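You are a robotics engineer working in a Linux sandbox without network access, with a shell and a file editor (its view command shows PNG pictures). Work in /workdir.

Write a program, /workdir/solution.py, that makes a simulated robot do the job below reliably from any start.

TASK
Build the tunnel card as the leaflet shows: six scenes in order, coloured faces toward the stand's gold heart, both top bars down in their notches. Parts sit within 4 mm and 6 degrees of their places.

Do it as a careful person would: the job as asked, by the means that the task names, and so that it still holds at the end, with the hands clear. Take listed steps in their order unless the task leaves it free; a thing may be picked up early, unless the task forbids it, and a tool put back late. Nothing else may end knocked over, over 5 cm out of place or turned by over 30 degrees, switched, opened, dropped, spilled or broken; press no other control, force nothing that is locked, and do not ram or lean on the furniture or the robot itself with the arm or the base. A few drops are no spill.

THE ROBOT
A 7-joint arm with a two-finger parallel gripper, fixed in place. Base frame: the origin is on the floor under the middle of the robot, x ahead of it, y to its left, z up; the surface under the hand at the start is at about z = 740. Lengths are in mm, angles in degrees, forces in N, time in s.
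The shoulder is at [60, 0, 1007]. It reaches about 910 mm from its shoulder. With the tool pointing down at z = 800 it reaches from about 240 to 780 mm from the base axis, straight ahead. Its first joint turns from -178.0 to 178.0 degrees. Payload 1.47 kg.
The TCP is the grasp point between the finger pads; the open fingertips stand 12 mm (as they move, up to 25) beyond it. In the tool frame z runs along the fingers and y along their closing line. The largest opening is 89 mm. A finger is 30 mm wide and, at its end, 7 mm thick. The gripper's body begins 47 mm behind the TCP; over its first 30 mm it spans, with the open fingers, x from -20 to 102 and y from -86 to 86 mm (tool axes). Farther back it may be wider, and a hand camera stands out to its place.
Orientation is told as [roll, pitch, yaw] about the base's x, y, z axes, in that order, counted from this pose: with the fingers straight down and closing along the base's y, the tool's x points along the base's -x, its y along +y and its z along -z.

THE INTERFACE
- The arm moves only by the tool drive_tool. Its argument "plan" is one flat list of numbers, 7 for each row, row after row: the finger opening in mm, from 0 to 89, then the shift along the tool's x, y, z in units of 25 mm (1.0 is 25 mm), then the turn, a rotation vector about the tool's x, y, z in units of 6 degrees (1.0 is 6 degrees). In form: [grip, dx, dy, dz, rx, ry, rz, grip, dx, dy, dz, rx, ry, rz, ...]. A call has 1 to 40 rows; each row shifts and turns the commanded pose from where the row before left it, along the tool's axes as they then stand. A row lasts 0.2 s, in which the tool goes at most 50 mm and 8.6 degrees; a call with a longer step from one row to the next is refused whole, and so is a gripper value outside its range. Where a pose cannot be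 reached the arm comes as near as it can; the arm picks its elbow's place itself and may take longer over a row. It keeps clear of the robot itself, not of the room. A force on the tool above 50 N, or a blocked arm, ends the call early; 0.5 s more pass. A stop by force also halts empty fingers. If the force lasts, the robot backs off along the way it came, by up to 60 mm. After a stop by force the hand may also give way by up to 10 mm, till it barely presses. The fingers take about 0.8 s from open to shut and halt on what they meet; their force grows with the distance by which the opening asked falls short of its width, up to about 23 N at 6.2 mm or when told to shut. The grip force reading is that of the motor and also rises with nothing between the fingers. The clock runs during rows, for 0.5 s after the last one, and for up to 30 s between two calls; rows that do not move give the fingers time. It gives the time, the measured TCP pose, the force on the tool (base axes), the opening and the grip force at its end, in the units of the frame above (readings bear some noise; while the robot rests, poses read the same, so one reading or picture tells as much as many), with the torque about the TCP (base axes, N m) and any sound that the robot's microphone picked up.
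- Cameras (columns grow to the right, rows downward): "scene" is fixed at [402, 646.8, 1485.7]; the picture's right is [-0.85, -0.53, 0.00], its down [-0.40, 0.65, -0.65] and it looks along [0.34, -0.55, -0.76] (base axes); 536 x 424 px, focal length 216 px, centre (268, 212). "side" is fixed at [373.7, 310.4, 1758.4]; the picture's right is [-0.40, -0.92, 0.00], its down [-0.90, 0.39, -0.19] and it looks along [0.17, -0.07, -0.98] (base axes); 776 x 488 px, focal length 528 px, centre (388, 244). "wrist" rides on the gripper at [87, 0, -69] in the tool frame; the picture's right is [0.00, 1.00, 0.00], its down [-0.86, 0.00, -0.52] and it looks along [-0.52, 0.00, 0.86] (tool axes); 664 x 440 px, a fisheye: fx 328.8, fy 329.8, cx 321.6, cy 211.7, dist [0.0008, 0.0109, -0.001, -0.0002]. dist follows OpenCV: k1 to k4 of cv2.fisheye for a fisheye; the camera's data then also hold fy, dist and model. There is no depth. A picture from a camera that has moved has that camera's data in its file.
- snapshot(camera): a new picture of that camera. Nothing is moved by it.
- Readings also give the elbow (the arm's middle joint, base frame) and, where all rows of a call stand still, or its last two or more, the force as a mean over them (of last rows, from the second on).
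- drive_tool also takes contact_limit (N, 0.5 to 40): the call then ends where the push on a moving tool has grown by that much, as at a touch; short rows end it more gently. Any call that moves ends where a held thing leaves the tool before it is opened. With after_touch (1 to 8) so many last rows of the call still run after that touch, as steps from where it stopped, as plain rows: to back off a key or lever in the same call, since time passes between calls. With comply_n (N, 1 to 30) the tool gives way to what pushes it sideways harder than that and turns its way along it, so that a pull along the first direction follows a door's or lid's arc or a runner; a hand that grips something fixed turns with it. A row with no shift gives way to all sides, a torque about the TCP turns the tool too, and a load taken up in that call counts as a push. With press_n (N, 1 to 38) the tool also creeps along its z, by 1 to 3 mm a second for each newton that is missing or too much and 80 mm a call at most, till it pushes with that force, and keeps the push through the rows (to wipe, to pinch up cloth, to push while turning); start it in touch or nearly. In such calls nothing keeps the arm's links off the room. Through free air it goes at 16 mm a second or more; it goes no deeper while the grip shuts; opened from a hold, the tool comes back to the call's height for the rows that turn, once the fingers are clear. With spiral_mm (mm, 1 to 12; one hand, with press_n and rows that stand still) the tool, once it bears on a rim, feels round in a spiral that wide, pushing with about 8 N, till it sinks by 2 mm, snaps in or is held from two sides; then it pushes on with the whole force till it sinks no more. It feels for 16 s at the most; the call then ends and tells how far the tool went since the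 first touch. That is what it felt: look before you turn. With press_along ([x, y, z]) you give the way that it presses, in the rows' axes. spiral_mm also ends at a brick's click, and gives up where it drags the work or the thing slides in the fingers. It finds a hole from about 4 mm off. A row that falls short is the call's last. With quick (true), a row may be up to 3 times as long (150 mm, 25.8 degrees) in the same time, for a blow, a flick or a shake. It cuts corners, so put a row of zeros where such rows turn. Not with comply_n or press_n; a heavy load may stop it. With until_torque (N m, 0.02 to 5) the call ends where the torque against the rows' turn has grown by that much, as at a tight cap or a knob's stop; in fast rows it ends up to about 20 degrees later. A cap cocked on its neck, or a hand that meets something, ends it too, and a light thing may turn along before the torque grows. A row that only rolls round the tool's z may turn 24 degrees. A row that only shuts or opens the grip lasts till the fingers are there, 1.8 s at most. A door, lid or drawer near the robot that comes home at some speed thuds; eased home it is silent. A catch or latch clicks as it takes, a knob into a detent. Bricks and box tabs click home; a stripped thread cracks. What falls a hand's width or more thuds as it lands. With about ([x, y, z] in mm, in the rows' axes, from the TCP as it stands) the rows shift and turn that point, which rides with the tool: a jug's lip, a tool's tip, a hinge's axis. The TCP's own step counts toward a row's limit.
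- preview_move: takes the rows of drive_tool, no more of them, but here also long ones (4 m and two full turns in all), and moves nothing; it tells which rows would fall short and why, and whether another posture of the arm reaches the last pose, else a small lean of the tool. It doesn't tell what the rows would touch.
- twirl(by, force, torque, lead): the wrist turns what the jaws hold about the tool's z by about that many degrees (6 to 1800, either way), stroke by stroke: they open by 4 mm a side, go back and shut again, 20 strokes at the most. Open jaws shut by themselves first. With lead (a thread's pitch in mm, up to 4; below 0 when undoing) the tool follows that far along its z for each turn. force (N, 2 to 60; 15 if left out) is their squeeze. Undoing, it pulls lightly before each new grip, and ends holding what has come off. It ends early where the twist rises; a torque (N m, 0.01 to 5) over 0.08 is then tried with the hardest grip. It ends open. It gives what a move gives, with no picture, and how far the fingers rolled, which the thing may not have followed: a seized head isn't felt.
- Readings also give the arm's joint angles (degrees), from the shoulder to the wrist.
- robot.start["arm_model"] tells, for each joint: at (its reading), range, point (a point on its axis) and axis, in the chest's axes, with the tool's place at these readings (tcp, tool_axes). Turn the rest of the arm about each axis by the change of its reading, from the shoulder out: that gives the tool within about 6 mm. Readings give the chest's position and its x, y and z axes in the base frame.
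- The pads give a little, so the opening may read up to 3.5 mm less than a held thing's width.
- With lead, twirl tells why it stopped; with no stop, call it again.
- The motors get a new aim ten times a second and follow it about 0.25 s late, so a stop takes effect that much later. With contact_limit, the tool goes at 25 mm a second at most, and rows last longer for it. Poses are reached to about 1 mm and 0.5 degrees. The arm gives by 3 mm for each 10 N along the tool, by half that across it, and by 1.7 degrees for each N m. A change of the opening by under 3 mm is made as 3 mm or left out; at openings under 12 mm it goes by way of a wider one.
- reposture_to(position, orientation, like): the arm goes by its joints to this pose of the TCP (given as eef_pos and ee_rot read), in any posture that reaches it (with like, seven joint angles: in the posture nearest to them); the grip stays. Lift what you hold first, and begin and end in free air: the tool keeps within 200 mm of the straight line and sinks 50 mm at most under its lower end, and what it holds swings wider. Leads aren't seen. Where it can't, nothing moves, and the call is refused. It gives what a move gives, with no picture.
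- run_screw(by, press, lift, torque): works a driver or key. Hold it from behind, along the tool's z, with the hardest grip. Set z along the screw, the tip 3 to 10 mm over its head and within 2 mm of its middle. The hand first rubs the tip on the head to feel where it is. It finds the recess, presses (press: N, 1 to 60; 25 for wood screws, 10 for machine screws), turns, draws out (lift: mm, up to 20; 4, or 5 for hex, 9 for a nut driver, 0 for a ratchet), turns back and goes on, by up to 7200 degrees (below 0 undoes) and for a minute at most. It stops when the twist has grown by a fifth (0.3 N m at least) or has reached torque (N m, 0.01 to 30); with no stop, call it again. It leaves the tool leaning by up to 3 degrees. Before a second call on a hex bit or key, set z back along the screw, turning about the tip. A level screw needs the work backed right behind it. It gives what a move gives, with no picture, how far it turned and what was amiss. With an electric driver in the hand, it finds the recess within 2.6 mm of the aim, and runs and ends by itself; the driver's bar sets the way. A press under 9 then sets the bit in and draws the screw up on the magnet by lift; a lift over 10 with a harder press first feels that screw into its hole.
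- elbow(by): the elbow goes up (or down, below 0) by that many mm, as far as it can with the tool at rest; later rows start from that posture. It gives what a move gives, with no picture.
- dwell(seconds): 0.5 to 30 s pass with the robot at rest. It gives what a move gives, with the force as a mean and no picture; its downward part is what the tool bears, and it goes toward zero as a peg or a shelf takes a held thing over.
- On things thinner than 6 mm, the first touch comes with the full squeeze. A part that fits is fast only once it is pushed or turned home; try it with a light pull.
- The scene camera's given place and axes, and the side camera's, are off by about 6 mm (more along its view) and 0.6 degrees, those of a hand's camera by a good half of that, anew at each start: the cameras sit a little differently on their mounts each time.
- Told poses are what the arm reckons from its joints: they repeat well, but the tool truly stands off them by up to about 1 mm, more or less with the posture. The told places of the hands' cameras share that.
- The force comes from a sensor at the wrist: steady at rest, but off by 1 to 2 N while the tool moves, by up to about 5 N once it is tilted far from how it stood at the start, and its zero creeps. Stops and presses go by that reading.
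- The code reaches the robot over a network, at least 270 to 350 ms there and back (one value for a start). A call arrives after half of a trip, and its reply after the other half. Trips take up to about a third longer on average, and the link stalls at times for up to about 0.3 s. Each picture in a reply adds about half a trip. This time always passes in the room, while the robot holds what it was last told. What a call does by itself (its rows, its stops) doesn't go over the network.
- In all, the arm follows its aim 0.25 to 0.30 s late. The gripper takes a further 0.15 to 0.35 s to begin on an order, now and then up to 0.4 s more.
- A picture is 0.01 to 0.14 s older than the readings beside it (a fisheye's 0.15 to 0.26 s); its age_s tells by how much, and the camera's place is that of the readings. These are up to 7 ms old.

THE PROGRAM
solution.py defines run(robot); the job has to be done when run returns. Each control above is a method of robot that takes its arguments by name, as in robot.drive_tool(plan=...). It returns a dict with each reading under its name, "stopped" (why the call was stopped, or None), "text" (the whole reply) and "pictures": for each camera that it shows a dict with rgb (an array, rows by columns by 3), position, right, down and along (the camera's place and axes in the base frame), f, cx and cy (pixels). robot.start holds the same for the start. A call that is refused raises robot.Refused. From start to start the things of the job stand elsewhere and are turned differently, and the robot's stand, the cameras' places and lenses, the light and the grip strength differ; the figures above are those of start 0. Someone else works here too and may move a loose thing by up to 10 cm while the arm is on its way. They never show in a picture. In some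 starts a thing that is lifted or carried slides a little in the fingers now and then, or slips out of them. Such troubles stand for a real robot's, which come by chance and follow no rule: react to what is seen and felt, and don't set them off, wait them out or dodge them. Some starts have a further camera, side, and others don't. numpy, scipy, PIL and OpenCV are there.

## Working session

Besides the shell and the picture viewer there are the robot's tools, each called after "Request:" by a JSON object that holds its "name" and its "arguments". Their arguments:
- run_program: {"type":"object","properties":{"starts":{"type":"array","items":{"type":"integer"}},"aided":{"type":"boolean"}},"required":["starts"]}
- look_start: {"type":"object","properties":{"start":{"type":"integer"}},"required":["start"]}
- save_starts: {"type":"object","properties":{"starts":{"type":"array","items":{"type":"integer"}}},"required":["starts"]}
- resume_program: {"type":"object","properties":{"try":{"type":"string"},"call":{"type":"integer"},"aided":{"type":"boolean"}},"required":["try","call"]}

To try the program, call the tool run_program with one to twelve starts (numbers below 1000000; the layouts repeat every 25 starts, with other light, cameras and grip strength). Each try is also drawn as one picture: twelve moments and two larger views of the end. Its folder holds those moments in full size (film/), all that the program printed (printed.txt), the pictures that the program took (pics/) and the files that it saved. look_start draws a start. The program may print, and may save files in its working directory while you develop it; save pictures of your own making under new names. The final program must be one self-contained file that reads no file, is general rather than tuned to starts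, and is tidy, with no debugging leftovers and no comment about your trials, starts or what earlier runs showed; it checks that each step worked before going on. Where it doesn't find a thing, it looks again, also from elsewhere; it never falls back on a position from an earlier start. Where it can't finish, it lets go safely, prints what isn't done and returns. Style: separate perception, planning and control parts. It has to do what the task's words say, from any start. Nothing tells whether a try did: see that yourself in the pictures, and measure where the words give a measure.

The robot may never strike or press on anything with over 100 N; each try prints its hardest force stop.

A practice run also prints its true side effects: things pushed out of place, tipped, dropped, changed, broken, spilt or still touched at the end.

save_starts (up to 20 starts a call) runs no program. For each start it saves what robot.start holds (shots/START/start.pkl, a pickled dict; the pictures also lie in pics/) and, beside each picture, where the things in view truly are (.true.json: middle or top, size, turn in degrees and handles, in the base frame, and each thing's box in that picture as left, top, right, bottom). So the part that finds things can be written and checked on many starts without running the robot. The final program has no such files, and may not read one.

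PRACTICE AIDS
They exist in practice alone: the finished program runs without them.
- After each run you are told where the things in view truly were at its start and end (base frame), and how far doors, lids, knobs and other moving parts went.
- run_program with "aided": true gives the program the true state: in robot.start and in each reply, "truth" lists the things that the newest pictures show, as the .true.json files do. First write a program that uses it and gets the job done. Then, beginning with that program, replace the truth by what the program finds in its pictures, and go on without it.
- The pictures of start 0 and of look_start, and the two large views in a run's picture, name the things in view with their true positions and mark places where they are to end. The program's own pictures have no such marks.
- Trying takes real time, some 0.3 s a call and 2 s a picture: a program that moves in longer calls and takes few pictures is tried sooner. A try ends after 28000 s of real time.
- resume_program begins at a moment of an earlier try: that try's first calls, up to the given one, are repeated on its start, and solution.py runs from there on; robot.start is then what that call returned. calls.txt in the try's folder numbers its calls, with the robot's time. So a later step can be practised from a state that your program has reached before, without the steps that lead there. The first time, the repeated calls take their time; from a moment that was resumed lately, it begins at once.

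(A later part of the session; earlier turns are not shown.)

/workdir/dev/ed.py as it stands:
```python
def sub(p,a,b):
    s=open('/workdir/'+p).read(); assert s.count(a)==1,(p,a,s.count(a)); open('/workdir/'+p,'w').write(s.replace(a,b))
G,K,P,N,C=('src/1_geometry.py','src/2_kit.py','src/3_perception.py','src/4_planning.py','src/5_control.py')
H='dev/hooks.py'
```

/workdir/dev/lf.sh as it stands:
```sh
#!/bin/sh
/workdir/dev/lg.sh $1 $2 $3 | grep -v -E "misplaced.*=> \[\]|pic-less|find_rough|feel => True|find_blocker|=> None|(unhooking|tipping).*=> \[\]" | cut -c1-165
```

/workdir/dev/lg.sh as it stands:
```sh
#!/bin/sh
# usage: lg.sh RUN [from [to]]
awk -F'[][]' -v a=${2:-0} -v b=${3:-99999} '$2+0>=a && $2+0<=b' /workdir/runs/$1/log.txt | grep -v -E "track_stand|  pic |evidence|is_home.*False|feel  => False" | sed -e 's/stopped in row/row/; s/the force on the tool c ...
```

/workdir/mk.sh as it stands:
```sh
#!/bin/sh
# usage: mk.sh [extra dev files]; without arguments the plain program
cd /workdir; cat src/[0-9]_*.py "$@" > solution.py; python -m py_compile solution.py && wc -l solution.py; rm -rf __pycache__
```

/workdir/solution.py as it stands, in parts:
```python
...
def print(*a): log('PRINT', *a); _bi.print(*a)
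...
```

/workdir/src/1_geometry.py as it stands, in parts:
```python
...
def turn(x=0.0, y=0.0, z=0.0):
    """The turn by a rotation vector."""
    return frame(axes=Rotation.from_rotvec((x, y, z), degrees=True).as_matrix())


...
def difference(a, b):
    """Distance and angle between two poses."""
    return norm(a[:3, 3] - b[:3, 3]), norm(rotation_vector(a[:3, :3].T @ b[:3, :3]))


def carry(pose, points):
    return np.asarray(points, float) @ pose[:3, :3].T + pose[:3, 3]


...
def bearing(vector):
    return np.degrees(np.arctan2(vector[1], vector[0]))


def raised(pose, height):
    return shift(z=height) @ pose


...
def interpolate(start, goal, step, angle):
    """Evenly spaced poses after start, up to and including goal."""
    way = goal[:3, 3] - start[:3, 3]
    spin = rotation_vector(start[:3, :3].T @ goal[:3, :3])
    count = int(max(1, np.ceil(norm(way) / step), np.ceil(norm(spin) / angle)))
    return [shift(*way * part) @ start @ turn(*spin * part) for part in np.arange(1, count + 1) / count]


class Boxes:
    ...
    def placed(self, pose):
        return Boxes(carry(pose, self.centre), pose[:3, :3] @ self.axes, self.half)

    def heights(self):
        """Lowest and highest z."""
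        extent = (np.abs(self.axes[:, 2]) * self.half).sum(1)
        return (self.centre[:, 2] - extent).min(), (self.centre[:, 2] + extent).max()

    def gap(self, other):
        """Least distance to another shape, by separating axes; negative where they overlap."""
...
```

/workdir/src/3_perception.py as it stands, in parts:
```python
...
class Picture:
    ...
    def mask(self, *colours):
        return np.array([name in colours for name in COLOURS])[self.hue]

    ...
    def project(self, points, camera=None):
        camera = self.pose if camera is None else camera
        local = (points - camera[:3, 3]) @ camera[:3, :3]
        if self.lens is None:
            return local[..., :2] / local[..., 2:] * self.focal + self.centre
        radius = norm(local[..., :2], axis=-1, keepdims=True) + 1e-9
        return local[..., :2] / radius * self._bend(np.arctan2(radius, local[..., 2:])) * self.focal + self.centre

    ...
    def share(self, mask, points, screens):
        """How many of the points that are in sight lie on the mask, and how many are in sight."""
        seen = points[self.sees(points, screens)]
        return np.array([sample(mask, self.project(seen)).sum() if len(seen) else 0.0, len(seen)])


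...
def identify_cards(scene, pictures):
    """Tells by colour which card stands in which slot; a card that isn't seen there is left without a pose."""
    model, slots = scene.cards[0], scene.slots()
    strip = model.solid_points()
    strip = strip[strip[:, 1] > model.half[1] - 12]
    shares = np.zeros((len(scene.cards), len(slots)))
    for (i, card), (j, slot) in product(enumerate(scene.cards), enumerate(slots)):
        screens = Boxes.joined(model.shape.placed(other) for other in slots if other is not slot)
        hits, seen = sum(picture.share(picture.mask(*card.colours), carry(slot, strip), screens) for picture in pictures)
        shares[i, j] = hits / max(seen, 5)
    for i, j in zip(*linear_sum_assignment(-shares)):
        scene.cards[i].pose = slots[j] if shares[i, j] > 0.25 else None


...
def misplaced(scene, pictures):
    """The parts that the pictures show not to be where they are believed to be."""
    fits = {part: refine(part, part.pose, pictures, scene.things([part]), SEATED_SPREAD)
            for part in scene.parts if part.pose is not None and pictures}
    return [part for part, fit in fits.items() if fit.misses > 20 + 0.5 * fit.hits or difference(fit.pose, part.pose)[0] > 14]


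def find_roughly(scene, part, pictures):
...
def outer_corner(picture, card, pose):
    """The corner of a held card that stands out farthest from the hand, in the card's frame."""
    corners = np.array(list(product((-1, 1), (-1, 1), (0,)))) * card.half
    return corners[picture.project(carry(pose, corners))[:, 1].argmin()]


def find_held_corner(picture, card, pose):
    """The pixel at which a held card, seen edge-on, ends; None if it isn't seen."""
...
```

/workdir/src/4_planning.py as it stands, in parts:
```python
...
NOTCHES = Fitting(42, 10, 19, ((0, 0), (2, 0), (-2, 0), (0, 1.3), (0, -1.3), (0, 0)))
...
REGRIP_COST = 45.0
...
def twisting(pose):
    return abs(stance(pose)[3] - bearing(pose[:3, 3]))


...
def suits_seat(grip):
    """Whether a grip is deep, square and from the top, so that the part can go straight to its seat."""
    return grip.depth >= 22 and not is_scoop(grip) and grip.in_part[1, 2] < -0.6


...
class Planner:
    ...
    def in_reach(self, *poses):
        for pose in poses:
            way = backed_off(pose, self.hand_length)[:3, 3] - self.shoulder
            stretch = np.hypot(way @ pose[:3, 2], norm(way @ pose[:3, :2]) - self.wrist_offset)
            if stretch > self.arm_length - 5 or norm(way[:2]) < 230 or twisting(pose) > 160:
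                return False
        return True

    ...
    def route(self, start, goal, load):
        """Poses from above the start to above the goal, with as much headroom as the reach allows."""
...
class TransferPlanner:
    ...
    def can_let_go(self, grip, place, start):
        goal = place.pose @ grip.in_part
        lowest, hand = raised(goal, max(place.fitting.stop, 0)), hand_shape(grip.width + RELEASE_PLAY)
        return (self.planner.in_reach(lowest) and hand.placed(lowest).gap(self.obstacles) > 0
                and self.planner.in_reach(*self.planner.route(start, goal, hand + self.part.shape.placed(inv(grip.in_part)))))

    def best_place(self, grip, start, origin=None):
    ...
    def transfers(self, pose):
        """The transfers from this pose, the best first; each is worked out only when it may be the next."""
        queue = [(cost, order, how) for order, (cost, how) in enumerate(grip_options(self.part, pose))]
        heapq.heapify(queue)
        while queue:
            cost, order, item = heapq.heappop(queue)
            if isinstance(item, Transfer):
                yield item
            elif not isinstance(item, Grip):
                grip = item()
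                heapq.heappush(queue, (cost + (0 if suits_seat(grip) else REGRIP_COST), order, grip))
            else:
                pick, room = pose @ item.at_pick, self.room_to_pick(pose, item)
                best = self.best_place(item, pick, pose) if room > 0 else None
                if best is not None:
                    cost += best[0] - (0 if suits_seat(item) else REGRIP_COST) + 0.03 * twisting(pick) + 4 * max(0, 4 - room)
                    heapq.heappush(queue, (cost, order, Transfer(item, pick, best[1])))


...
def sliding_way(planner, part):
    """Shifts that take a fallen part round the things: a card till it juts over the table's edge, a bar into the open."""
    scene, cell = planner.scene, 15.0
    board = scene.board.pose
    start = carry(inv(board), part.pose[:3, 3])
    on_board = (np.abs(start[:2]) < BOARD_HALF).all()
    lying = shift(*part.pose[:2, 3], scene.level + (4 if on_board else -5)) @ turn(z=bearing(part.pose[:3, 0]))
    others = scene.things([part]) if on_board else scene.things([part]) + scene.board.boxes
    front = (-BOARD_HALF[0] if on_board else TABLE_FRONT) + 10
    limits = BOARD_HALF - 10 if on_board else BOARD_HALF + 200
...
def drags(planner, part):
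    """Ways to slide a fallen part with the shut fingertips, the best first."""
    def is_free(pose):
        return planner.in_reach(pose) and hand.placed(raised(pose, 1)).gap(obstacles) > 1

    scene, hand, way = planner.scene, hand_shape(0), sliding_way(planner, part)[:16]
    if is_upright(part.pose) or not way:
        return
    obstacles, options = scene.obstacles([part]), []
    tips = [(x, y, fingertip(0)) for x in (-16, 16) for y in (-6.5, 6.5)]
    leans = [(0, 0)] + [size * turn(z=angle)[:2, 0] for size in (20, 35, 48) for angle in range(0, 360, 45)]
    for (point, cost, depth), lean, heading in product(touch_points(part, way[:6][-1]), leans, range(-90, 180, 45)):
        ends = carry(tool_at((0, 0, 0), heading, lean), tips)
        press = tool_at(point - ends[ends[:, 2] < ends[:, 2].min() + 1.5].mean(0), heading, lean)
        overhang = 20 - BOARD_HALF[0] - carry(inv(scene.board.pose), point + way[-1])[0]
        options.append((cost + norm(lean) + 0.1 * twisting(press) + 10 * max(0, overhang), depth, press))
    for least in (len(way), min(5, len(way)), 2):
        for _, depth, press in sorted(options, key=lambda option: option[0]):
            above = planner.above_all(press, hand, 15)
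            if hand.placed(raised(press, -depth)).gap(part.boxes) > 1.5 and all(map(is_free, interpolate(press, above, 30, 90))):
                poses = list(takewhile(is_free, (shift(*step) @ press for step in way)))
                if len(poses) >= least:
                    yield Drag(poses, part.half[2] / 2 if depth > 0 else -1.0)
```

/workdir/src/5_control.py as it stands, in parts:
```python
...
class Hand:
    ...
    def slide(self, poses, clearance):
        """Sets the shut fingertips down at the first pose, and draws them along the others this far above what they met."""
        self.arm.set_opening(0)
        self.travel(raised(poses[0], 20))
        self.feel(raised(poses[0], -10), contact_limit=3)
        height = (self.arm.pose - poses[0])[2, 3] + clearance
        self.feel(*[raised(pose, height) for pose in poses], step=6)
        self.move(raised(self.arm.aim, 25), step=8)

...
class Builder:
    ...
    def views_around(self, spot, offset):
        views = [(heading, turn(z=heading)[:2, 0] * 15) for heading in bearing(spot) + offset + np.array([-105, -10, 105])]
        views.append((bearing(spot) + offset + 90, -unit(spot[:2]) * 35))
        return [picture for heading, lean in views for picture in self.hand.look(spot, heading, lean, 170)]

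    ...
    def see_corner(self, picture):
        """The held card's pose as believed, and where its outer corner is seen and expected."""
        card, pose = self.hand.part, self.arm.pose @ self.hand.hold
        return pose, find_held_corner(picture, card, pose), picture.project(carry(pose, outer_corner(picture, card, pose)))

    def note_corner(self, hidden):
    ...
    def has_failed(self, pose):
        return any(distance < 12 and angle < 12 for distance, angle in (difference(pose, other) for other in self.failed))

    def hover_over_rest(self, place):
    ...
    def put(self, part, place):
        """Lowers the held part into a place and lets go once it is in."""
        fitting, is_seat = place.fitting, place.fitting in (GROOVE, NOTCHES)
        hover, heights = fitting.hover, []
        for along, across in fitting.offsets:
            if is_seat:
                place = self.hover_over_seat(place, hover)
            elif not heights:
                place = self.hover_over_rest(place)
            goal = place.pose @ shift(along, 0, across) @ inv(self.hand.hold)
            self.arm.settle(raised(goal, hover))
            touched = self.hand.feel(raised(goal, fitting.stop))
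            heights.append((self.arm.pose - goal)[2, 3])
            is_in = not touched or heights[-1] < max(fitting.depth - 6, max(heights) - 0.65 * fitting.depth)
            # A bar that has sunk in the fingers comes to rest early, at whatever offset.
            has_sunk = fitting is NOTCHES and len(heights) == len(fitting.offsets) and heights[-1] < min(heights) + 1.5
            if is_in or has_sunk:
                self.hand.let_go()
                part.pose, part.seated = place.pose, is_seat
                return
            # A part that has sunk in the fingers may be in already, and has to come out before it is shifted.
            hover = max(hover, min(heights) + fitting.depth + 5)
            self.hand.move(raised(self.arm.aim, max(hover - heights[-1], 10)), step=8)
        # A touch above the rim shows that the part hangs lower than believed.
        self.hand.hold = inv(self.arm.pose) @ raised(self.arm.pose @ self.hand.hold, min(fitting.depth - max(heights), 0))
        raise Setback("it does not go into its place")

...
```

```bash
cd /workdir && ./mk.sh && awk 'length>120 {print FILENAME": "FNR": "length}' src/*.py; python -m pyflakes solution.py 2>&1 | head; python - <<'EOF'
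import ast,re
s=open('/workdir/solution.py').read(); t=ast.parse(s)
names=set()
for n in ast.walk(t):
    if isinstance(n,(ast.FunctionDef,ast.ClassDef)): names.add(n.name)
    if isinstance(n,ast.Name) and isinstance(n.ctx,ast.Store): names.add(n.id)
    if isinstance(n,ast.Attribute) and isinstance(n.ctx,ast.Store): names.add(n.attr)
    if isinstance(n,ast.arg): names.add(n.arg)
    if isinstance(n,ast.alias): names.add(n.asname or n.name)
print([n for n in names if len(re.findall(r'\b'+re.escape(n)+r'\b',s))<2])
for f in ast.walk(t):
    if isinstance(f,ast.FunctionDef):
        st={n.id for n in ast.walk(f) if isinstance(n,ast.Name) and isinstance(n.ctx,ast.Store)}|{a.arg for a in f.args.args}
        ld={n.id for n in ast.walk(f) if isinstance(n,ast.Name) and isinstance(n.ctx,ast.Load)}
        u=st-ld-{'_','self'}
        if u: print(f.name,u)
EOF
grep -n "#" solution.py | grep -v "# ==" | cut -c1-160
```

```text
1838 solution.py
src/3_perception.py: 402: 121
src/3_perception.py: 418: 126
src/4_planning.py: 233: 126
src/4_planning.py: 279: 125
src/4_planning.py: 319: 122
src/4_planning.py: 389: 129
src/5_control.py: 211: 124
src/5_control.py: 320: 123
src/5_control.py: 361: 123
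src/5_control.py: 404: 122
src/5_control.py: 461: 122
python3.13: No module named pyflakes
['run', '__add__']
colours_from {'eye'}
19:# Geometry
155:# The kit and the hand
161:TABLE_FRONT = -190.0                      # along the board's x, which points away from the robot
163:RACKS = (-225.0, 225.0)                   # along the board's y
164:RACK_SLOTS = (-10.0, 35.0, 80.0)          # along the board's x
168:STAND_FLOOR, STAND_WALL = 22.0, 52.0      # heights; the stand's x points away from its heart
178:# A plate's x runs along its long side, its y to its top edge, its z out of its coloured face.
210:        self.seated = False       # put into its seat, so that it goes along with the stand
211:        self.verified = False     # and seen there
213:            # A bar's notches are flared, so that its lower edge is straight only at the teeth between them.
264:        # The hand stays in front of the leaflet, which leans back behind the board, and near the board's ends.
313:    # Half width; from and to outward of the pad's face; from and to along z from the tip.
334:# Perception
337:# Hues as (log red/green, log blue/green), counted from the board's teal to cancel the light's cast.
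341:COLOURS = [name for name, _, _ in HUES] + ["walnut"]      # walnut is timber darker than DARK
428:# ---- Fine poses, from the outlines of known shapes
439:        # Pale wood also ends where darker wood or shade begins.
531:# ---- Rough poses, from coloured areas
660:# ---- The things of the job
862:# Planning
865:# The tool in the part's frame once it is held, and as the fingers shut; their opening before that,
866:# and the width between them after.
869:# How a part is lowered into a place: from which height down to which, how deep the place is,
870:# and the offsets along and across the part that are tried when it meets the rim.
871:# A groove's second offset lies beside it, to feel the rim's height in case the card has sunk in the fingers.
947:        # An upright part is held by its slot, and would not turn into scooping fingers.
961:            # Fingers that close on a slope would rise over the bar's lower edge.
1069:        # A bar held upside down is put down aslant, so that it comes to lie on its face.
1102:                # Where the part gets no nearer to its seat, it should at least offer other grips.
1254:# Control
1257:MOST_STEPS, MOST_PUT_BACKS, MOST_DEAD_ENDS = 36, 6, 4        # for one part
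1258:SHUT = 0.8                                # fingers that are closer than this hold nothing
1305:        # The next move makes up for half of the error: all of it would feed the joints' friction back as noise.
1352:        self.part = None          # the part that is held
1353:        self.hold = None          # its pose in the tool frame
1438:            # The fingertips have found what the bar lies on; they come forward as they shut.
1489:        self.corner_offset = None     # how the held card's corner showed when it was gripped
1490:        self.search_pictures = []     # those of the last search
1491:        self.failed = []              # tool poses that were tried on a fallen part
1492:        self.dragged_from = None      # where it lay before it was last slid along
1493:        self.put_backs = 0            # how often the part in work was put back after a slide
1494:        self.dead_ends = 0            # and how often no way to go on with it was found
1496:    # ---- Looking
1582:        # What does not show from above may be hidden among the cards in the racks or in the stand.
1638:    # ---- Handling
1703:            # A bar that has sunk in the fingers comes to rest early, at whatever offset.
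1709:            # A part that has sunk in the fingers may be in already, and has to come out before it is shifted.
1712:        # A touch above the rim shows that the part hangs lower than believed.
1784:        # A part that has gone astray may have taken others with it.
1796:    # ---- The job
1818:            # The later rounds are for a part that has been knocked out of its seat again.
```

```bash
cd /workdir && cat > /tmp/e.py <<'EOF'
exec(open('dev/ed.py').read())
sub(P,"""        hits, seen = sum(picture.share(picture.mask(*card.colours), carry(slot, strip), screens) for picture in pictures)
""","""        hits, seen = sum(picture.share(picture.mask(*card.colours), carry(slot, strip), screens)
                         for picture in pictures)
""")
sub(P,"""    return [part for part, fit in fits.items() if fit.misses > 20 + 0.5 * fit.hits or difference(fit.pose, part.pose)[0] > 14]
""","""    return [part for part, fit in fits.items()
            if fit.misses > 20 + 0.5 * fit.hits or difference(fit.pose, part.pose)[0] > 14]
""")
sub(N,"""        return (self.planner.in_reach(lowest) and hand.placed(lowest).gap(self.obstacles) > 0
                and self.planner.in_reach(*self.planner.route(start, goal, hand + self.part.shape.placed(inv(grip.in_part)))))
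""","""        load = hand + self.part.shape.placed(inv(grip.in_part))
        return (self.planner.in_reach(lowest) and hand.placed(lowest).gap(self.obstacles) > 0
                and self.planner.in_reach(*self.planner.route(start, goal, load)))
""")
sub(N,"""                    cost += best[0] - (0 if suits_seat(item) else REGRIP_COST) + 0.03 * twisting(pick) + 4 * max(0, 4 - room)
""","""                    cost += best[0] - (0 if suits_seat(item) else REGRIP_COST)
                    cost += 0.03 * twisting(pick) + 4 * max(0, 4 - room)
""")
sub(N,'''"""Shifts that take a fallen part round the things: a card till it juts over the table's edge, a bar into the open."""''',
'''"""Shifts that take a fallen part round the things: a card till it juts over an edge, a bar into the open."""''')
sub(N,"""            if hand.placed(raised(press, -depth)).gap(part.boxes) > 1.5 and all(map(is_free, interpolate(press, above, 30, 90))):
""","""            clears_part = hand.placed(raised(press, -depth)).gap(part.boxes) > 1.5
            if clears_part and all(map(is_free, interpolate(press, above, 30, 90))):
""")
sub(C,'''"""Sets the shut fingertips down at the first pose, and draws them along the others this far above what they met."""''',
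'''"""Sets the shut fingertips down at the first pose, and draws them on at a clearance above what they met."""''')
sub(C,"""        views = [(heading, turn(z=heading)[:2, 0] * 15) for heading in bearing(spot) + offset + np.array([-105, -10, 105])]
""","""        headings = bearing(spot) + offset + np.array([-105, -10, 105])
        views = [(heading, turn(z=heading)[:2, 0] * 15) for heading in headings]
""")
sub(C,"""        return pose, find_held_corner(picture, card, pose), picture.project(carry(pose, outer_corner(picture, card, pose)))
""","""        expected = picture.project(carry(pose, outer_corner(picture, card, pose)))
        return pose, find_held_corner(picture, card, pose), expected
""")
sub(C,"""        return any(distance < 12 and angle < 12 for distance, angle in (difference(pose, other) for other in self.failed))
""","""        return any(max(difference(pose, other)) < 12 for other in self.failed)
""")
sub(C,"""            has_sunk = fitting is NOTCHES and len(heights) == len(fitting.offsets) and heights[-1] < min(heights) + 1.5
""" if False else "        self.hand.hold = inv(self.arm.pose) @ raised(self.arm.pose @ self.hand.hold, min(fitting.depth - max(heights), 0))\n",
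"""        sunk = max(max(heights) - fitting.depth, 0)
        self.hand.hold = inv(self.arm.pose) @ raised(self.arm.pose @ self.hand.hold, -sunk)
""")
EOF
python /tmp/e.py; awk 'length>120 {print FILENAME": "FNR": "length}' src/*.py; ./mk.sh dev/hooks.py; cat dev/res.py
```

```text
1920 solution.py
import sys,glob,re
for d in sorted(glob.glob(f'/workdir/runs/{sys.argv[1]}_*'),key=lambda d:int(d.split('start')[1])):
    L=open(d+'/log.txt').read().splitlines()
    print(d.split('/')[-1],len([l for l in L if 'pic ' in l]),'pics', len([l for l in L if 'choose_tr' in l]),'transfers', len([l for l in L if l.split('] ')[-1].startswith('feel')]),'feels')
    for l in L:
        if 'PRINT' in l or 'Error' in l: print('   ',l[:150])
```

Request:
{"name": "run_program", "arguments": {"starts": [160,161,162,163,164,165,166,167,168,169,170,171]}}

```text
start 160: the program ran to its end; ended at 651 s after 390 calls; force stops 0; side effects: none; picture: runs/044_start160/film.png
truly, at the start (base frame, mm): sky scene card middle [609.0, -35.0, 801.0], turned -90.0 degrees; mountain scene card middle [564.0, 415.0, 801.0], turned -90.0 degrees; forest scene card middle [654.0, -35.0, 801.0], turned -90.0 degrees; cottage scene card middle [654.0, 415.0, 801.0], turned -90.0 degrees; garden scene card middle [564.0, -35.0, 801.0], turned -90.0 degrees; window scene card middle [605.0, 415.0, 802.0], turned -90.0 degrees; notched top bar middle [487.0, 278.0, 765.0], turned 0.0 degrees; notched top bar middle [487.0, 102.0, 765.0], turned 0.0 degrees
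truly, at the end (base frame, mm): sky scene card middle [687.0, 189.0, 823.0], turned -90.0 degrees; mountain scene card middle [665.0, 189.0, 823.0], turned -90.0 degrees; forest scene card middle [643.0, 189.0, 823.0], turned -90.0 degrees; cottage scene card middle [621.0, 190.0, 823.0], turned -90.0 degrees; garden scene card middle [599.0, 189.0, 823.0], turned -90.0 degrees; window scene card middle [577.0, 190.0, 823.0], turned -90.0 degrees; notched top bar middle [631.0, 234.0, 873.0], turned -90.0 degrees; notched top bar middle [632.0, 144.0, 873.0], turned -90.0 degrees; grooved card stand middle [632.0, 189.0, 775.0], turned -90.0 degrees; teal work board middle [572.0, 190.0, 752.0], turned -90.0 degrees; tunnel card leaflet middle [857.0, 199.0, 873.0], turned -90.0 degrees
The tunnel card is built.

start 161: the program ran to its end; ended at 828 s after 505 calls; force stops 0; side effects: none; picture: runs/044_start161/film.png
truly, at the start (base frame, mm): sky scene card middle [509.0, 115.0, 801.0], turned -90.0 degrees; mountain scene card middle [463.0, 565.0, 801.0], turned -90.0 degrees; forest scene card middle [554.0, 115.0, 801.0], turned -90.0 degrees; cottage scene card middle [554.0, 565.0, 801.0], turned -90.0 degrees; garden scene card middle [464.0, 115.0, 801.0], turned -90.0 degrees; window scene card middle [505.0, 565.0, 802.0], turned -90.0 degrees; notched top bar middle [387.0, 428.0, 765.0], turned 0.0 degrees; notched top bar middle [387.0, 252.0, 765.0], turned 0.0 degrees; teal work board middle [472.0, 340.0, 752.0], turned -90.0 degrees; grooved card stand middle [532.0, 340.0, 775.0], turned -90.0 degrees
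truly, at the end (base frame, mm): sky scene card middle [587.0, 340.0, 823.0], turned -90.0 degrees; mountain scene card middle [565.0, 340.0, 823.0], turned -90.0 degrees; forest scene card middle [543.0, 340.0, 823.0], turned -90.0 degrees; cottage scene card middle [521.0, 339.0, 823.0], turned -90.0 degrees; garden scene card middle [499.0, 339.0, 823.0], turned -90.0 degrees; window scene card middle [477.0, 339.0, 823.0], turned -90.0 degrees; notched top bar middle [532.0, 385.0, 873.0], turned -89.0 degrees; notched top bar middle [532.0, 295.0, 873.0], turned -89.0 degrees; grooved card stand middle [532.0, 340.0, 775.0], turned -90.0 degrees; teal work board middle [472.0, 340.0, 752.0], turned -90.0 degrees
forest card: it slid in the fingers and was put back
window card: it slid in the fingers and was put back
window card: it slipped out of the fingers
window card: it slipped out of the fingers
The tunnel card is built.

start 162: the program ran to its end; ended at 679 s after 392 calls; force stops 0; side effects: none; picture: runs/044_start162/film.png
truly, at the start (base frame, mm): sky scene card middle [659.0, -35.0, 801.0], turned -90.0 degrees; mountain scene card middle [614.0, 415.0, 801.0], turned -90.0 degrees; forest scene card middle [704.0, -35.0, 801.0], turned -90.0 degrees; cottage scene card middle [704.0, 415.0, 801.0], turned -90.0 degrees; garden scene card middle [614.0, -35.0, 801.0], turned -90.0 degrees; window scene card middle [655.0, 415.0, 802.0], turned -90.0 degrees; notched top bar middle [537.0, 278.0, 765.0], turned 0.0 degrees; notched top bar middle [537.0, 102.0, 765.0], turned 0.0 degrees
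truly, at the end (base frame, mm): sky scene card middle [737.0, 190.0, 823.0], turned -90.0 degrees; mountain scene card middle [715.0, 191.0, 823.0], turned -90.0 degrees; forest scene card middle [693.0, 190.0, 823.0], turned -90.0 degrees; cottage scene card middle [671.0, 190.0, 823.0], turned -90.0 degrees; garden scene card middle [649.0, 190.0, 823.0], turned -90.0 degrees; window scene card middle [627.0, 190.0, 823.0], turned -90.0 degrees; notched top bar middle [682.0, 235.0, 873.0], turned -90.0 degrees; notched top bar middle [682.0, 145.0, 873.0], turned -90.0 degrees; grooved card stand middle [682.0, 190.0, 775.0], turned -90.0 degrees; teal work board middle [622.0, 190.0, 752.0], turned -90.0 degrees; tunnel card leaflet middle [924.0, 143.0, 873.0], turned -96.0 degrees
The tunnel card is built.

start 163: the program ran to its end; ended at 659 s after 385 calls; force stops 0; side effects: none; picture: runs/044_start163/film.png
truly, at the start (base frame, mm): sky scene card middle [509.0, -35.0, 801.0], turned -90.0 degrees; mountain scene card middle [464.0, 415.0, 801.0], turned -90.0 degrees; forest scene card middle [554.0, -35.0, 801.0], turned -90.0 degrees; cottage scene card middle [554.0, 415.0, 801.0], turned -90.0 degrees; garden scene card middle [464.0, -35.0, 801.0], turned -90.0 degrees; window scene card middle [505.0, 415.0, 802.0], turned -90.0 degrees; notched top bar middle [387.0, 278.0, 765.0], turned 0.0 degrees; notched top bar middle [387.0, 102.0, 765.0], turned 0.0 degrees
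truly, at the end (base frame, mm): sky scene card middle [587.0, 191.0, 823.0], turned -90.0 degrees; mountain scene card middle [565.0, 191.0, 823.0], turned -90.0 degrees; forest scene card middle [543.0, 190.0, 823.0], turned -90.0 degrees; cottage scene card middle [521.0, 190.0, 823.0], turned -90.0 degrees; garden scene card middle [499.0, 190.0, 823.0], turned -90.0 degrees; window scene card middle [477.0, 190.0, 823.0], turned -90.0 degrees; notched top bar middle [532.0, 235.0, 873.0], turned -90.0 degrees; notched top bar middle [532.0, 145.0, 873.0], turned -90.0 degrees; grooved card stand middle [532.0, 190.0, 775.0], turned -90.0 degrees; teal work board middle [472.0, 190.0, 752.0], turned -90.0 degrees
The tunnel card is built.

start 164: the program ran to its end; ended at 652 s after 393 calls; force stops 0; side effects: none; picture: runs/044_start164/film.png
truly, at the start (base frame, mm): sky scene card middle [509.0, -35.0, 801.0], turned -90.0 degrees; mountain scene card middle [464.0, 415.0, 801.0], turned -90.0 degrees; forest scene card middle [554.0, -35.0, 801.0], turned -90.0 degrees; cottage scene card middle [554.0, 415.0, 801.0], turned -90.0 degrees; garden scene card middle [464.0, -35.0, 801.0], turned -90.0 degrees; window scene card middle [505.0, 415.0, 802.0], turned -90.0 degrees; notched top bar middle [387.0, 278.0, 765.0], turned 0.0 degrees; notched top bar middle [387.0, 102.0, 765.0], turned 0.0 degrees
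truly, at the end (base frame, mm): sky scene card middle [587.0, 189.0, 823.0], turned -90.0 degrees; mountain scene card middle [565.0, 189.0, 823.0], turned -90.0 degrees; forest scene card middle [543.0, 189.0, 823.0], turned -90.0 degrees; cottage scene card middle [521.0, 189.0, 823.0], turned -90.0 degrees; garden scene card middle [499.0, 189.0, 823.0], turned -90.0 degrees; window scene card middle [477.0, 188.0, 823.0], turned -90.0 degrees; notched top bar middle [532.0, 234.0, 873.0], turned -90.0 degrees; notched top bar middle [533.0, 144.0, 873.0], turned -90.0 degrees; grooved card stand middle [532.0, 189.0, 775.0], turned -90.0 degrees; teal work board middle [472.0, 190.0, 752.0], turned -90.0 degrees; tunnel card leaflet middle [770.0, 148.0, 873.0], turned -86.0 degrees
The tunnel card is built.

start 165: the program ran to its end; ended at 661 s after 386 calls; force stops 0; side effects: none; picture: runs/044_start165/film.png
truly, at the start (base frame, mm): sky scene card middle [509.0, 115.0, 801.0], turned -90.0 degrees; mountain scene card middle [463.0, 565.0, 801.0], turned -90.0 degrees; forest scene card middle [554.0, 115.0, 801.0], turned -90.0 degrees; cottage scene card middle [554.0, 565.0, 801.0], turned -90.0 degrees; garden scene card middle [464.0, 115.0, 801.0], turned -90.0 degrees; window scene card middle [505.0, 565.0, 802.0], turned -90.0 degrees; notched top bar middle [387.0, 428.0, 765.0], turned 0.0 degrees; notched top bar middle [387.0, 252.0, 765.0], turned 0.0 degrees; teal work board middle [472.0, 340.0, 752.0], turned -90.0 degrees; grooved card stand middle [532.0, 340.0, 775.0], turned -90.0 degrees
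truly, at the end (base frame, mm): sky scene card middle [587.0, 340.0, 823.0], turned -90.0 degrees; mountain scene card middle [565.0, 341.0, 823.0], turned -90.0 degrees; forest scene card middle [543.0, 341.0, 823.0], turned -90.0 degrees; cottage scene card middle [521.0, 340.0, 823.0], turned -90.0 degrees; garden scene card middle [499.0, 340.0, 823.0], turned -90.0 degrees; window scene card middle [477.0, 340.0, 823.0], turned -90.0 degrees; notched top bar middle [532.0, 385.0, 873.0], turned -90.0 degrees; notched top bar middle [532.0, 295.0, 873.0], turned -90.0 degrees; grooved card stand middle [532.0, 340.0, 775.0], turned -90.0 degrees; teal work board middle [472.0, 340.0, 752.0], turned -90.0 degrees; tunnel card leaflet middle [777.0, 299.0, 873.0], turned -91.0 degrees
The tunnel card is built.

start 166: the program ran to its end; ended at 664 s after 390 calls; force stops 0; side effects: none; picture: runs/044_start166/film.png
truly, at the start (base frame, mm): sky scene card middle [509.0, 65.0, 801.0], turned -90.0 degrees; mountain scene card middle [463.0, 515.0, 801.0], turned -90.0 degrees; forest scene card middle [554.0, 65.0, 801.0], turned -90.0 degrees; cottage scene card middle [554.0, 515.0, 801.0], turned -90.0 degrees; garden scene card middle [464.0, 65.0, 801.0], turned -90.0 degrees; window scene card middle [505.0, 515.0, 802.0], turned -90.0 degrees; notched top bar middle [387.0, 378.0, 765.0], turned 0.0 degrees; notched top bar middle [387.0, 202.0, 765.0], turned 0.0 degrees; teal work board middle [472.0, 290.0, 752.0], turned -90.0 degrees; grooved card stand middle [532.0, 290.0, 775.0], turned -90.0 degrees
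truly, at the end (base frame, mm): sky scene card middle [587.0, 289.0, 823.0], turned -90.0 degrees; mountain scene card middle [565.0, 289.0, 823.0], turned -90.0 degrees; forest scene card middle [543.0, 290.0, 823.0], turned -90.0 degrees; cottage scene card middle [521.0, 290.0, 823.0], turned -90.0 degrees; garden scene card middle [499.0, 289.0, 823.0], turned -90.0 degrees; window scene card middle [477.0, 290.0, 823.0], turned -90.0 degrees; notched top bar middle [532.0, 335.0, 873.0], turned -90.0 degrees; notched top bar middle [532.0, 245.0, 873.0], turned -90.0 degrees; grooved card stand middle [532.0, 290.0, 775.0], turned -90.0 degrees; teal work board middle [472.0, 290.0, 752.0], turned -90.0 degrees; tunnel card leaflet middle [769.0, 263.0, 873.0], turned -92.0 degrees
The tunnel card is built.

start 167: the program ran to its end; ended at 1033 s after 613 calls; force stops 0; side effects: none; picture: runs/044_start167/film.png
truly, at the start (base frame, mm): sky scene card middle [559.0, 15.0, 801.0], turned -90.0 degrees; mountain scene card middle [514.0, 465.0, 801.0], turned -90.0 degrees; forest scene card middle [604.0, 15.0, 801.0], turned -90.0 degrees; cottage scene card middle [604.0, 465.0, 801.0], turned -90.0 degrees; garden scene card middle [514.0, 15.0, 801.0], turned -90.0 degrees; window scene card middle [555.0, 465.0, 802.0], turned -90.0 degrees; notched top bar middle [437.0, 328.0, 765.0], turned 0.0 degrees; notched top bar middle [437.0, 152.0, 765.0], turned 0.0 degrees; teal work board middle [522.0, 240.0, 752.0], turned -90.0 degrees; grooved card stand middle [582.0, 240.0, 775.0], turned -90.0 degrees
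truly, at the end (base frame, mm): sky scene card middle [637.0, 239.0, 823.0], turned -90.0 degrees; mountain scene card middle [615.0, 239.0, 823.0], turned -90.0 degrees; forest scene card middle [593.0, 239.0, 823.0], turned -90.0 degrees; cottage scene card middle [571.0, 239.0, 823.0], turned -90.0 degrees; garden scene card middle [549.0, 239.0, 823.0], turned -90.0 degrees; window scene card middle [527.0, 239.0, 823.0], turned -90.0 degrees; notched top bar middle [582.0, 284.0, 873.0], turned -90.0 degrees; notched top bar middle [582.0, 194.0, 873.0], turned -90.0 degrees; grooved card stand middle [582.0, 240.0, 775.0], turned -90.0 degrees; teal work board middle [522.0, 240.0, 752.0], turned -90.0 degrees
window card: it does not go into its place
The tunnel card is built.

start 168: the program ran to its end; ended at 656 s after 382 calls; force stops 0; side effects: none; picture: runs/044_start168/film.png
truly, at the start (base frame, mm): sky scene card middle [609.0, 65.0, 801.0], turned -90.0 degrees; mountain scene card middle [563.0, 515.0, 801.0], turned -90.0 degrees; forest scene card middle [654.0, 65.0, 801.0], turned -90.0 degrees; cottage scene card middle [654.0, 515.0, 801.0], turned -90.0 degrees; garden scene card middle [564.0, 65.0, 801.0], turned -90.0 degrees; window scene card middle [605.0, 515.0, 802.0], turned -90.0 degrees; notched top bar middle [487.0, 378.0, 765.0], turned 0.0 degrees; notched top bar middle [487.0, 202.0, 765.0], turned 0.0 degrees
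truly, at the end (base frame, mm): sky scene card middle [687.0, 290.0, 823.0], turned -90.0 degrees; mountain scene card middle [665.0, 290.0, 823.0], turned -90.0 degrees; forest scene card middle [643.0, 290.0, 823.0], turned -90.0 degrees; cottage scene card middle [621.0, 290.0, 823.0], turned -90.0 degrees; garden scene card middle [599.0, 291.0, 823.0], turned -90.0 degrees; window scene card middle [577.0, 290.0, 823.0], turned -90.0 degrees; notched top bar middle [632.0, 335.0, 873.0], turned -90.0 degrees; notched top bar middle [632.0, 245.0, 873.0], turned -90.0 degrees; grooved card stand middle [632.0, 290.0, 775.0], turned -90.0 degrees; teal work board middle [572.0, 290.0, 752.0], turned -90.0 degrees
The tunnel card is built.

start 169: the program ran to its end; ended at 612 s after 382 calls; force stops 0; side effects: none; picture: runs/044_start169/film.png
truly, at the start (base frame, mm): sky scene card middle [559.0, 15.0, 801.0], turned -90.0 degrees; mountain scene card middle [514.0, 465.0, 801.0], turned -90.0 degrees; forest scene card middle [604.0, 15.0, 801.0], turned -90.0 degrees; cottage scene card middle [604.0, 465.0, 801.0], turned -90.0 degrees; garden scene card middle [514.0, 15.0, 801.0], turned -90.0 degrees; window scene card middle [555.0, 465.0, 802.0], turned -90.0 degrees; notched top bar middle [437.0, 328.0, 765.0], turned 0.0 degrees; notched top bar middle [437.0, 152.0, 765.0], turned 0.0 degrees; teal work board middle [522.0, 240.0, 752.0], turned -90.0 degrees; grooved card stand middle [582.0, 240.0, 775.0], turned -90.0 degrees
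truly, at the end (base frame, mm): sky scene card middle [637.0, 240.0, 823.0], turned -90.0 degrees; mountain scene card middle [615.0, 240.0, 823.0], turned -90.0 degrees; forest scene card middle [593.0, 240.0, 823.0], turned -90.0 degrees; cottage scene card middle [571.0, 240.0, 823.0], turned -90.0 degrees; garden scene card middle [549.0, 240.0, 823.0], turned -90.0 degrees; window scene card middle [527.0, 241.0, 823.0], turned -90.0 degrees; notched top bar middle [582.0, 285.0, 873.0], turned -90.0 degrees; notched top bar middle [582.0, 195.0, 873.0], turned -90.0 degrees; grooved card stand middle [582.0, 240.0, 775.0], turned -90.0 degrees; teal work board middle [522.0, 240.0, 752.0], turned -90.0 degrees
The tunnel card is built.

start 170: the program ran to its end; ended at 638 s after 386 calls; force stops 0; side effects: none; picture: runs/044_start170/film.png
truly, at the start (base frame, mm): sky scene card middle [609.0, 65.0, 801.0], turned -90.0 degrees; mountain scene card middle [563.0, 515.0, 801.0], turned -90.0 degrees; forest scene card middle [654.0, 65.0, 801.0], turned -90.0 degrees; cottage scene card middle [654.0, 515.0, 801.0], turned -90.0 degrees; garden scene card middle [564.0, 65.0, 801.0], turned -90.0 degrees; window scene card middle [605.0, 515.0, 802.0], turned -90.0 degrees; notched top bar middle [487.0, 378.0, 765.0], turned 0.0 degrees; notched top bar middle [487.0, 202.0, 765.0], turned 0.0 degrees
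truly, at the end (base frame, mm): sky scene card middle [687.0, 291.0, 823.0], turned -90.0 degrees; mountain scene card middle [665.0, 291.0, 823.0], turned -90.0 degrees; forest scene card middle [643.0, 290.0, 823.0], turned -90.0 degrees; cottage scene card middle [621.0, 291.0, 823.0], turned -90.0 degrees; garden scene card middle [599.0, 290.0, 823.0], turned -90.0 degrees; window scene card middle [577.0, 290.0, 823.0], turned -90.0 degrees; notched top bar middle [632.0, 335.0, 873.0], turned -90.0 degrees; notched top bar middle [632.0, 245.0, 873.0], turned -90.0 degrees; grooved card stand middle [632.0, 290.0, 775.0], turned -90.0 degrees; teal work board middle [572.0, 290.0, 752.0], turned -90.0 degrees; tunnel card leaflet middle [881.0, 313.0, 873.0], turned -86.0 degrees
The tunnel card is built.

start 171: the program ran to its end; ended at 771 s after 450 calls; force stops 0; side effects: none; picture: runs/044_start171/film.png
truly, at the start (base frame, mm): sky scene card middle [609.0, 65.0, 801.0], turned -90.0 degrees; mountain scene card middle [563.0, 515.0, 801.0], turned -90.0 degrees; forest scene card middle [654.0, 65.0, 801.0], turned -90.0 degrees; cottage scene card middle [654.0, 515.0, 801.0], turned -90.0 degrees; garden scene card middle [564.0, 65.0, 801.0], turned -90.0 degrees; window scene card middle [605.0, 515.0, 802.0], turned -90.0 degrees; notched top bar middle [487.0, 378.0, 765.0], turned 0.0 degrees; notched top bar middle [487.0, 202.0, 765.0], turned 0.0 degrees; teal work board middle [572.0, 290.0, 752.0], turned -90.0 degrees; grooved card stand middle [632.0, 290.0, 775.0], turned -90.0 degrees
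truly, at the end (base frame, mm): sky scene card middle [687.0, 290.0, 823.0], turned -90.0 degrees; mountain scene card middle [665.0, 290.0, 823.0], turned -90.0 degrees; forest scene card middle [643.0, 290.0, 823.0], turned -90.0 degrees; cottage scene card middle [621.0, 290.0, 823.0], turned -90.0 degrees; garden scene card middle [599.0, 290.0, 823.0], turned -90.0 degrees; window scene card middle [577.0, 290.0, 823.0], turned -90.0 degrees; notched top bar middle [632.0, 335.0, 873.0], turned -90.0 degrees; notched top bar middle [632.0, 245.0, 873.0], turned -90.0 degrees; grooved card stand middle [632.0, 290.0, 775.0], turned -90.0 degrees; teal work board middle [572.0, 290.0, 752.0], turned -90.0 degrees
cottage card: it slipped out of the fingers
The tunnel card is built.
```

```bash
cd /workdir; dev/lf.sh 044_start167 | sed -n '/choose_transfer window/,$p' | head -70; echo; dev/lf.sh 044_start171 | grep -A8 "slipped"
```

```text
[ 552.8] choose_transfer window card => T(depth 34 open 20 scoop 0 at [14.4 43.3] pick [557.7 451.6 845.2 89.8 -0. -0. ] -> hover 44 [528.1 240.2 823.5 69.3 -69.2 -6
[ 571.7] grasp width 1.6
[ 579.0] held_pose p56 => [[557.2 465.8 931.5 69.3 -69.4 -69.6],0.1] 
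[ 585.5] held_pose p57 => [[527.8 241.2 958. 69.5 -68.9 -69.5],1.4] 
[ 592.4] held_pose p58 => [[527.7 242. 867.2 70.2 -68.5 -70.2],4.3] 
[ 599.8] stop [528.1 225.7 895.9 90.2 -0. 1.9] row 11: touch [0.1, 0.6, 0.9] w 1.9
[ 604.4] held_pose p59 => [[527.2 241.1 887.7 69.8 -69. -69.5],1.0] 
[ 613.0] stop [520. 225.3 896.9 90.1 0.3 1.6] row 21: touch [-0.1, -0.3, 1.3] w 1.9
[ 620.5] held_pose p60 => [[527.8 241.2 958.2 69.4 -68.9 -69.5],0.6] 
[ 626.3] held_pose p61 => [[527.4 240.5 888.7 69.9 -69.1 -68.7],0.7] 
[ 634.7] stop [527.7 225.6 895.7 90.2 0.3 1.6] row 22: touch [0.1, 0.2, 1.5] w 1.9
[ 639.4] held_pose p62 => [[528. 241. 887.9 69.7 -69. -69.5],0.0] 
[ 647.8] stop [528.2 223.5 895.2 90. 0.2 2. ] row 22: touch [-0.2, -0.2, 1.1] w 1.9
[ 652.5] held_pose p63 => [[527.1 240.7 888.6 69.9 -68.5 -69.4],1.0] 
[ 660.9] stop [527.7 228.5 893.7 90. -0. 2.2] row 22: touch [0.3, 0.3, 0.3] w 1.9
[ 665.6] held_pose p64 => [[527.9 240.6 888.3 69.8 -68.7 -69.4],0.5] 
[ 676.6] stop [526.3 226.2 893.7 89.9 -0.2 1.8] row 23: touch [-0.8, -0.5, 0.8] w 1.9
[ 681.3] held_pose p65 => [[528. 241.4 888.3 69.7 -68.7 -69.3],0.0] 
[ 692.4] stop [529. 226.3 893.1 90.1 -0.1 2.4] row 23: touch [-0.3, 0.2, 1.6] w 1.9
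[ 697.1] held_pose p66 => [[527.9 241. 888.5 69.6 -69. -69.4],0.9] 
[ 704.8] stop [528.3 221.2 893.8 90. -0.1 2.3] row 22: touch [-0.4, -0.2, 0.4] w 1.9
[ 709.6] held_pose p67 => [[527.8 239.7 888.1 69.5 -68.7 -69.2],0.1] 
[ 722.0] held_pose p69 => [[529.3 241.2 958.6 69.5 -69.3 -68.9],0.2] 
[ 728.0] held_pose p70 => [[529.4 240.1 887.9 69.5 -68.9 -69.3],0.0] 
[ 735.5] stop [528.7 230.6 892.1 90.2 -0.2 2.3] row 23: touch [0.1, 0.2, 1.0] w 1.9
[ 737.6] PRINT window card: it does not go into its place
[ 759.6] stop [512.5 450.9 863.5 90.1 0.1 1.8] row 15: touch [-0.1, -0.7, 0.8] w 1.9
[ 761.4] stop [512.1 451.7 884.9 90. -0. 1.8] row 4: the held thing left the tool[-0.2, -0.3, -0.4] w 0.0
[ 816.7] fit_anyhow window card [p75,p76,p77,p78] => Fit([512.2 451. 801.9 69.3 -68.6 -69.3] hits 368 miss 7 doubt 0.24) (3.7s)
[ 816.7] choose_transfer window card => T(depth 34 open 20 scoop 0 at [ 0. 43.3] pick [511.9 450.9 845.2 90.4 0. -0.2] -> hover 44 [528.5 240.2 823.5 69.4 -69.2 -69.
[ 840.6] grasp width 1.6
[ 848.0] held_pose p80 => [[511.5 451.9 944.4 69.5 -69. -68.9],0.3] 
[ 854.5] held_pose p81 => [[526.9 240.8 957.7 69.4 -69.3 -69.3],0.5] 
[ 861.4] held_pose p82 => [[527.3 240.8 866.3 69.4 -69.2 -69.4],0.1] 
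[ 869.5] stop [528. 239.4 867.6 90.2 0.2 -0.4] row 27: touch [-0.4, -0.5, 0.2] w 1.6
[ 884.2] fit_standing window card [p83,p84] => Fit([527.5 239.9 822.6 68.9 -68.4 -69.7] hits 131 miss 5 doubt 1.14) 
[ 884.2] is_home window card => True 
[ 892.6] fit_standing right bar [p85] => Fit([437.6 152.2 764.8 69.1 -69. -69.5] hits 49 miss 0 doubt 0.45) 
[ 892.6] choose_transfer right bar => T(depth 22 open 24 scoop 0 at [ 0. 19.1] pick [437.6 152.2 783.9 90. -0. -0. ] -> hover 42 [ 584.6 194.7 873. 0.2 -127.2 -127.2
[ 919.6] grasp width 5.9
[ 930.7] fit_held_bar p86 right bar => [ 585.5 195.8 921. 0.4 -127.3 -127.1] 
[ 934.2] fit_held_bar p87 right bar => [ 583. 195.8 914.9 0. -126.8 -127.3] 
[ 954.6] fit_standing right bar [p88,p89] => Fit([582.7 194.3 873.4 -0.4 127.7 126.8] hits 104 miss 0 doubt 0.34) 
[ 954.6] is_home right bar => True 
[ 965.2] fit_standing left bar [p90] => Fit([437.9 328.4 764.8 69. -68.9 -69.5] hits 57 miss 0 doubt 0.44) 
[ 965.2] choose_transfer left bar => T(depth 22 open 24 scoop 0 at [ 0. 19.1] pick [437.8 328.3 783.8 90. 0. -0. ] -> hover 42 [ 584. 284.4 873. 0.4 -127.1 -127.1]) 
[ 985.6] grasp width 5.9
[ 997.0] fit_held_bar p91 left bar => [ 584.5 284.4 935.2 0.2 -127. -127.3] 
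[1001.1] fit_held_bar p92 left bar => [ 581.2 286. 915.1 0.2 -127. -127.3] 
[1024.2] fit_standing left bar [p93,p94] => Fit([582.4 284.3 873. -0.3 126.5 128. ] hits 106 miss 0 doubt 0.29) 
[1024.2] is_home left bar => True 
[1032.6] PRINT The tunnel card is built.

[ 330.4] PRINT cottage card: it slipped out of the fingers
[ 376.1] fit_anyhow cottage card [p38,p39,p40,p41] => Fit([652.4 514. 800.3 70. -70.1 -68.8] hits 153 miss 56 doubt 0.61) (7.0s)
[ 409.3] fit_anyhow cottage card [p42,p43,p44,p45] => Fit([651.4 514.2 800.9 69. -69.3 -69.4] hits 280 miss 15 doubt 0.14) (7.7s)
[ 409.3] choose_transfer cottage card => T(depth 22 open 20 scoop 0 at [16.1 54.8] pick [651.2 498.2 855.7 89.9 -0.1 -36.9] -> hover 44 [621. 289.5 823.2 69.2 -69.3 
[ 439.0] grasp width 1.9
[ 446.4] held_pose p47 => [[652.1 513.4 943.2 69.1 -69.4 -69.1],0.2] 
[ 453.1] held_pose p48 => [[620.4 289.1 958.3 69.1 -69.1 -69.6],0.6] 
[ 460.0] held_pose p49 => [[620.6 288.5 867.4 68.9 -69.5 -69.9],0.3] 
[ 468.1] stop [621.1 270.4 879.3 89.9 -0.3 -37.4] row 26: touch [-0.1, -0.5, 0.4] w 1.9
```

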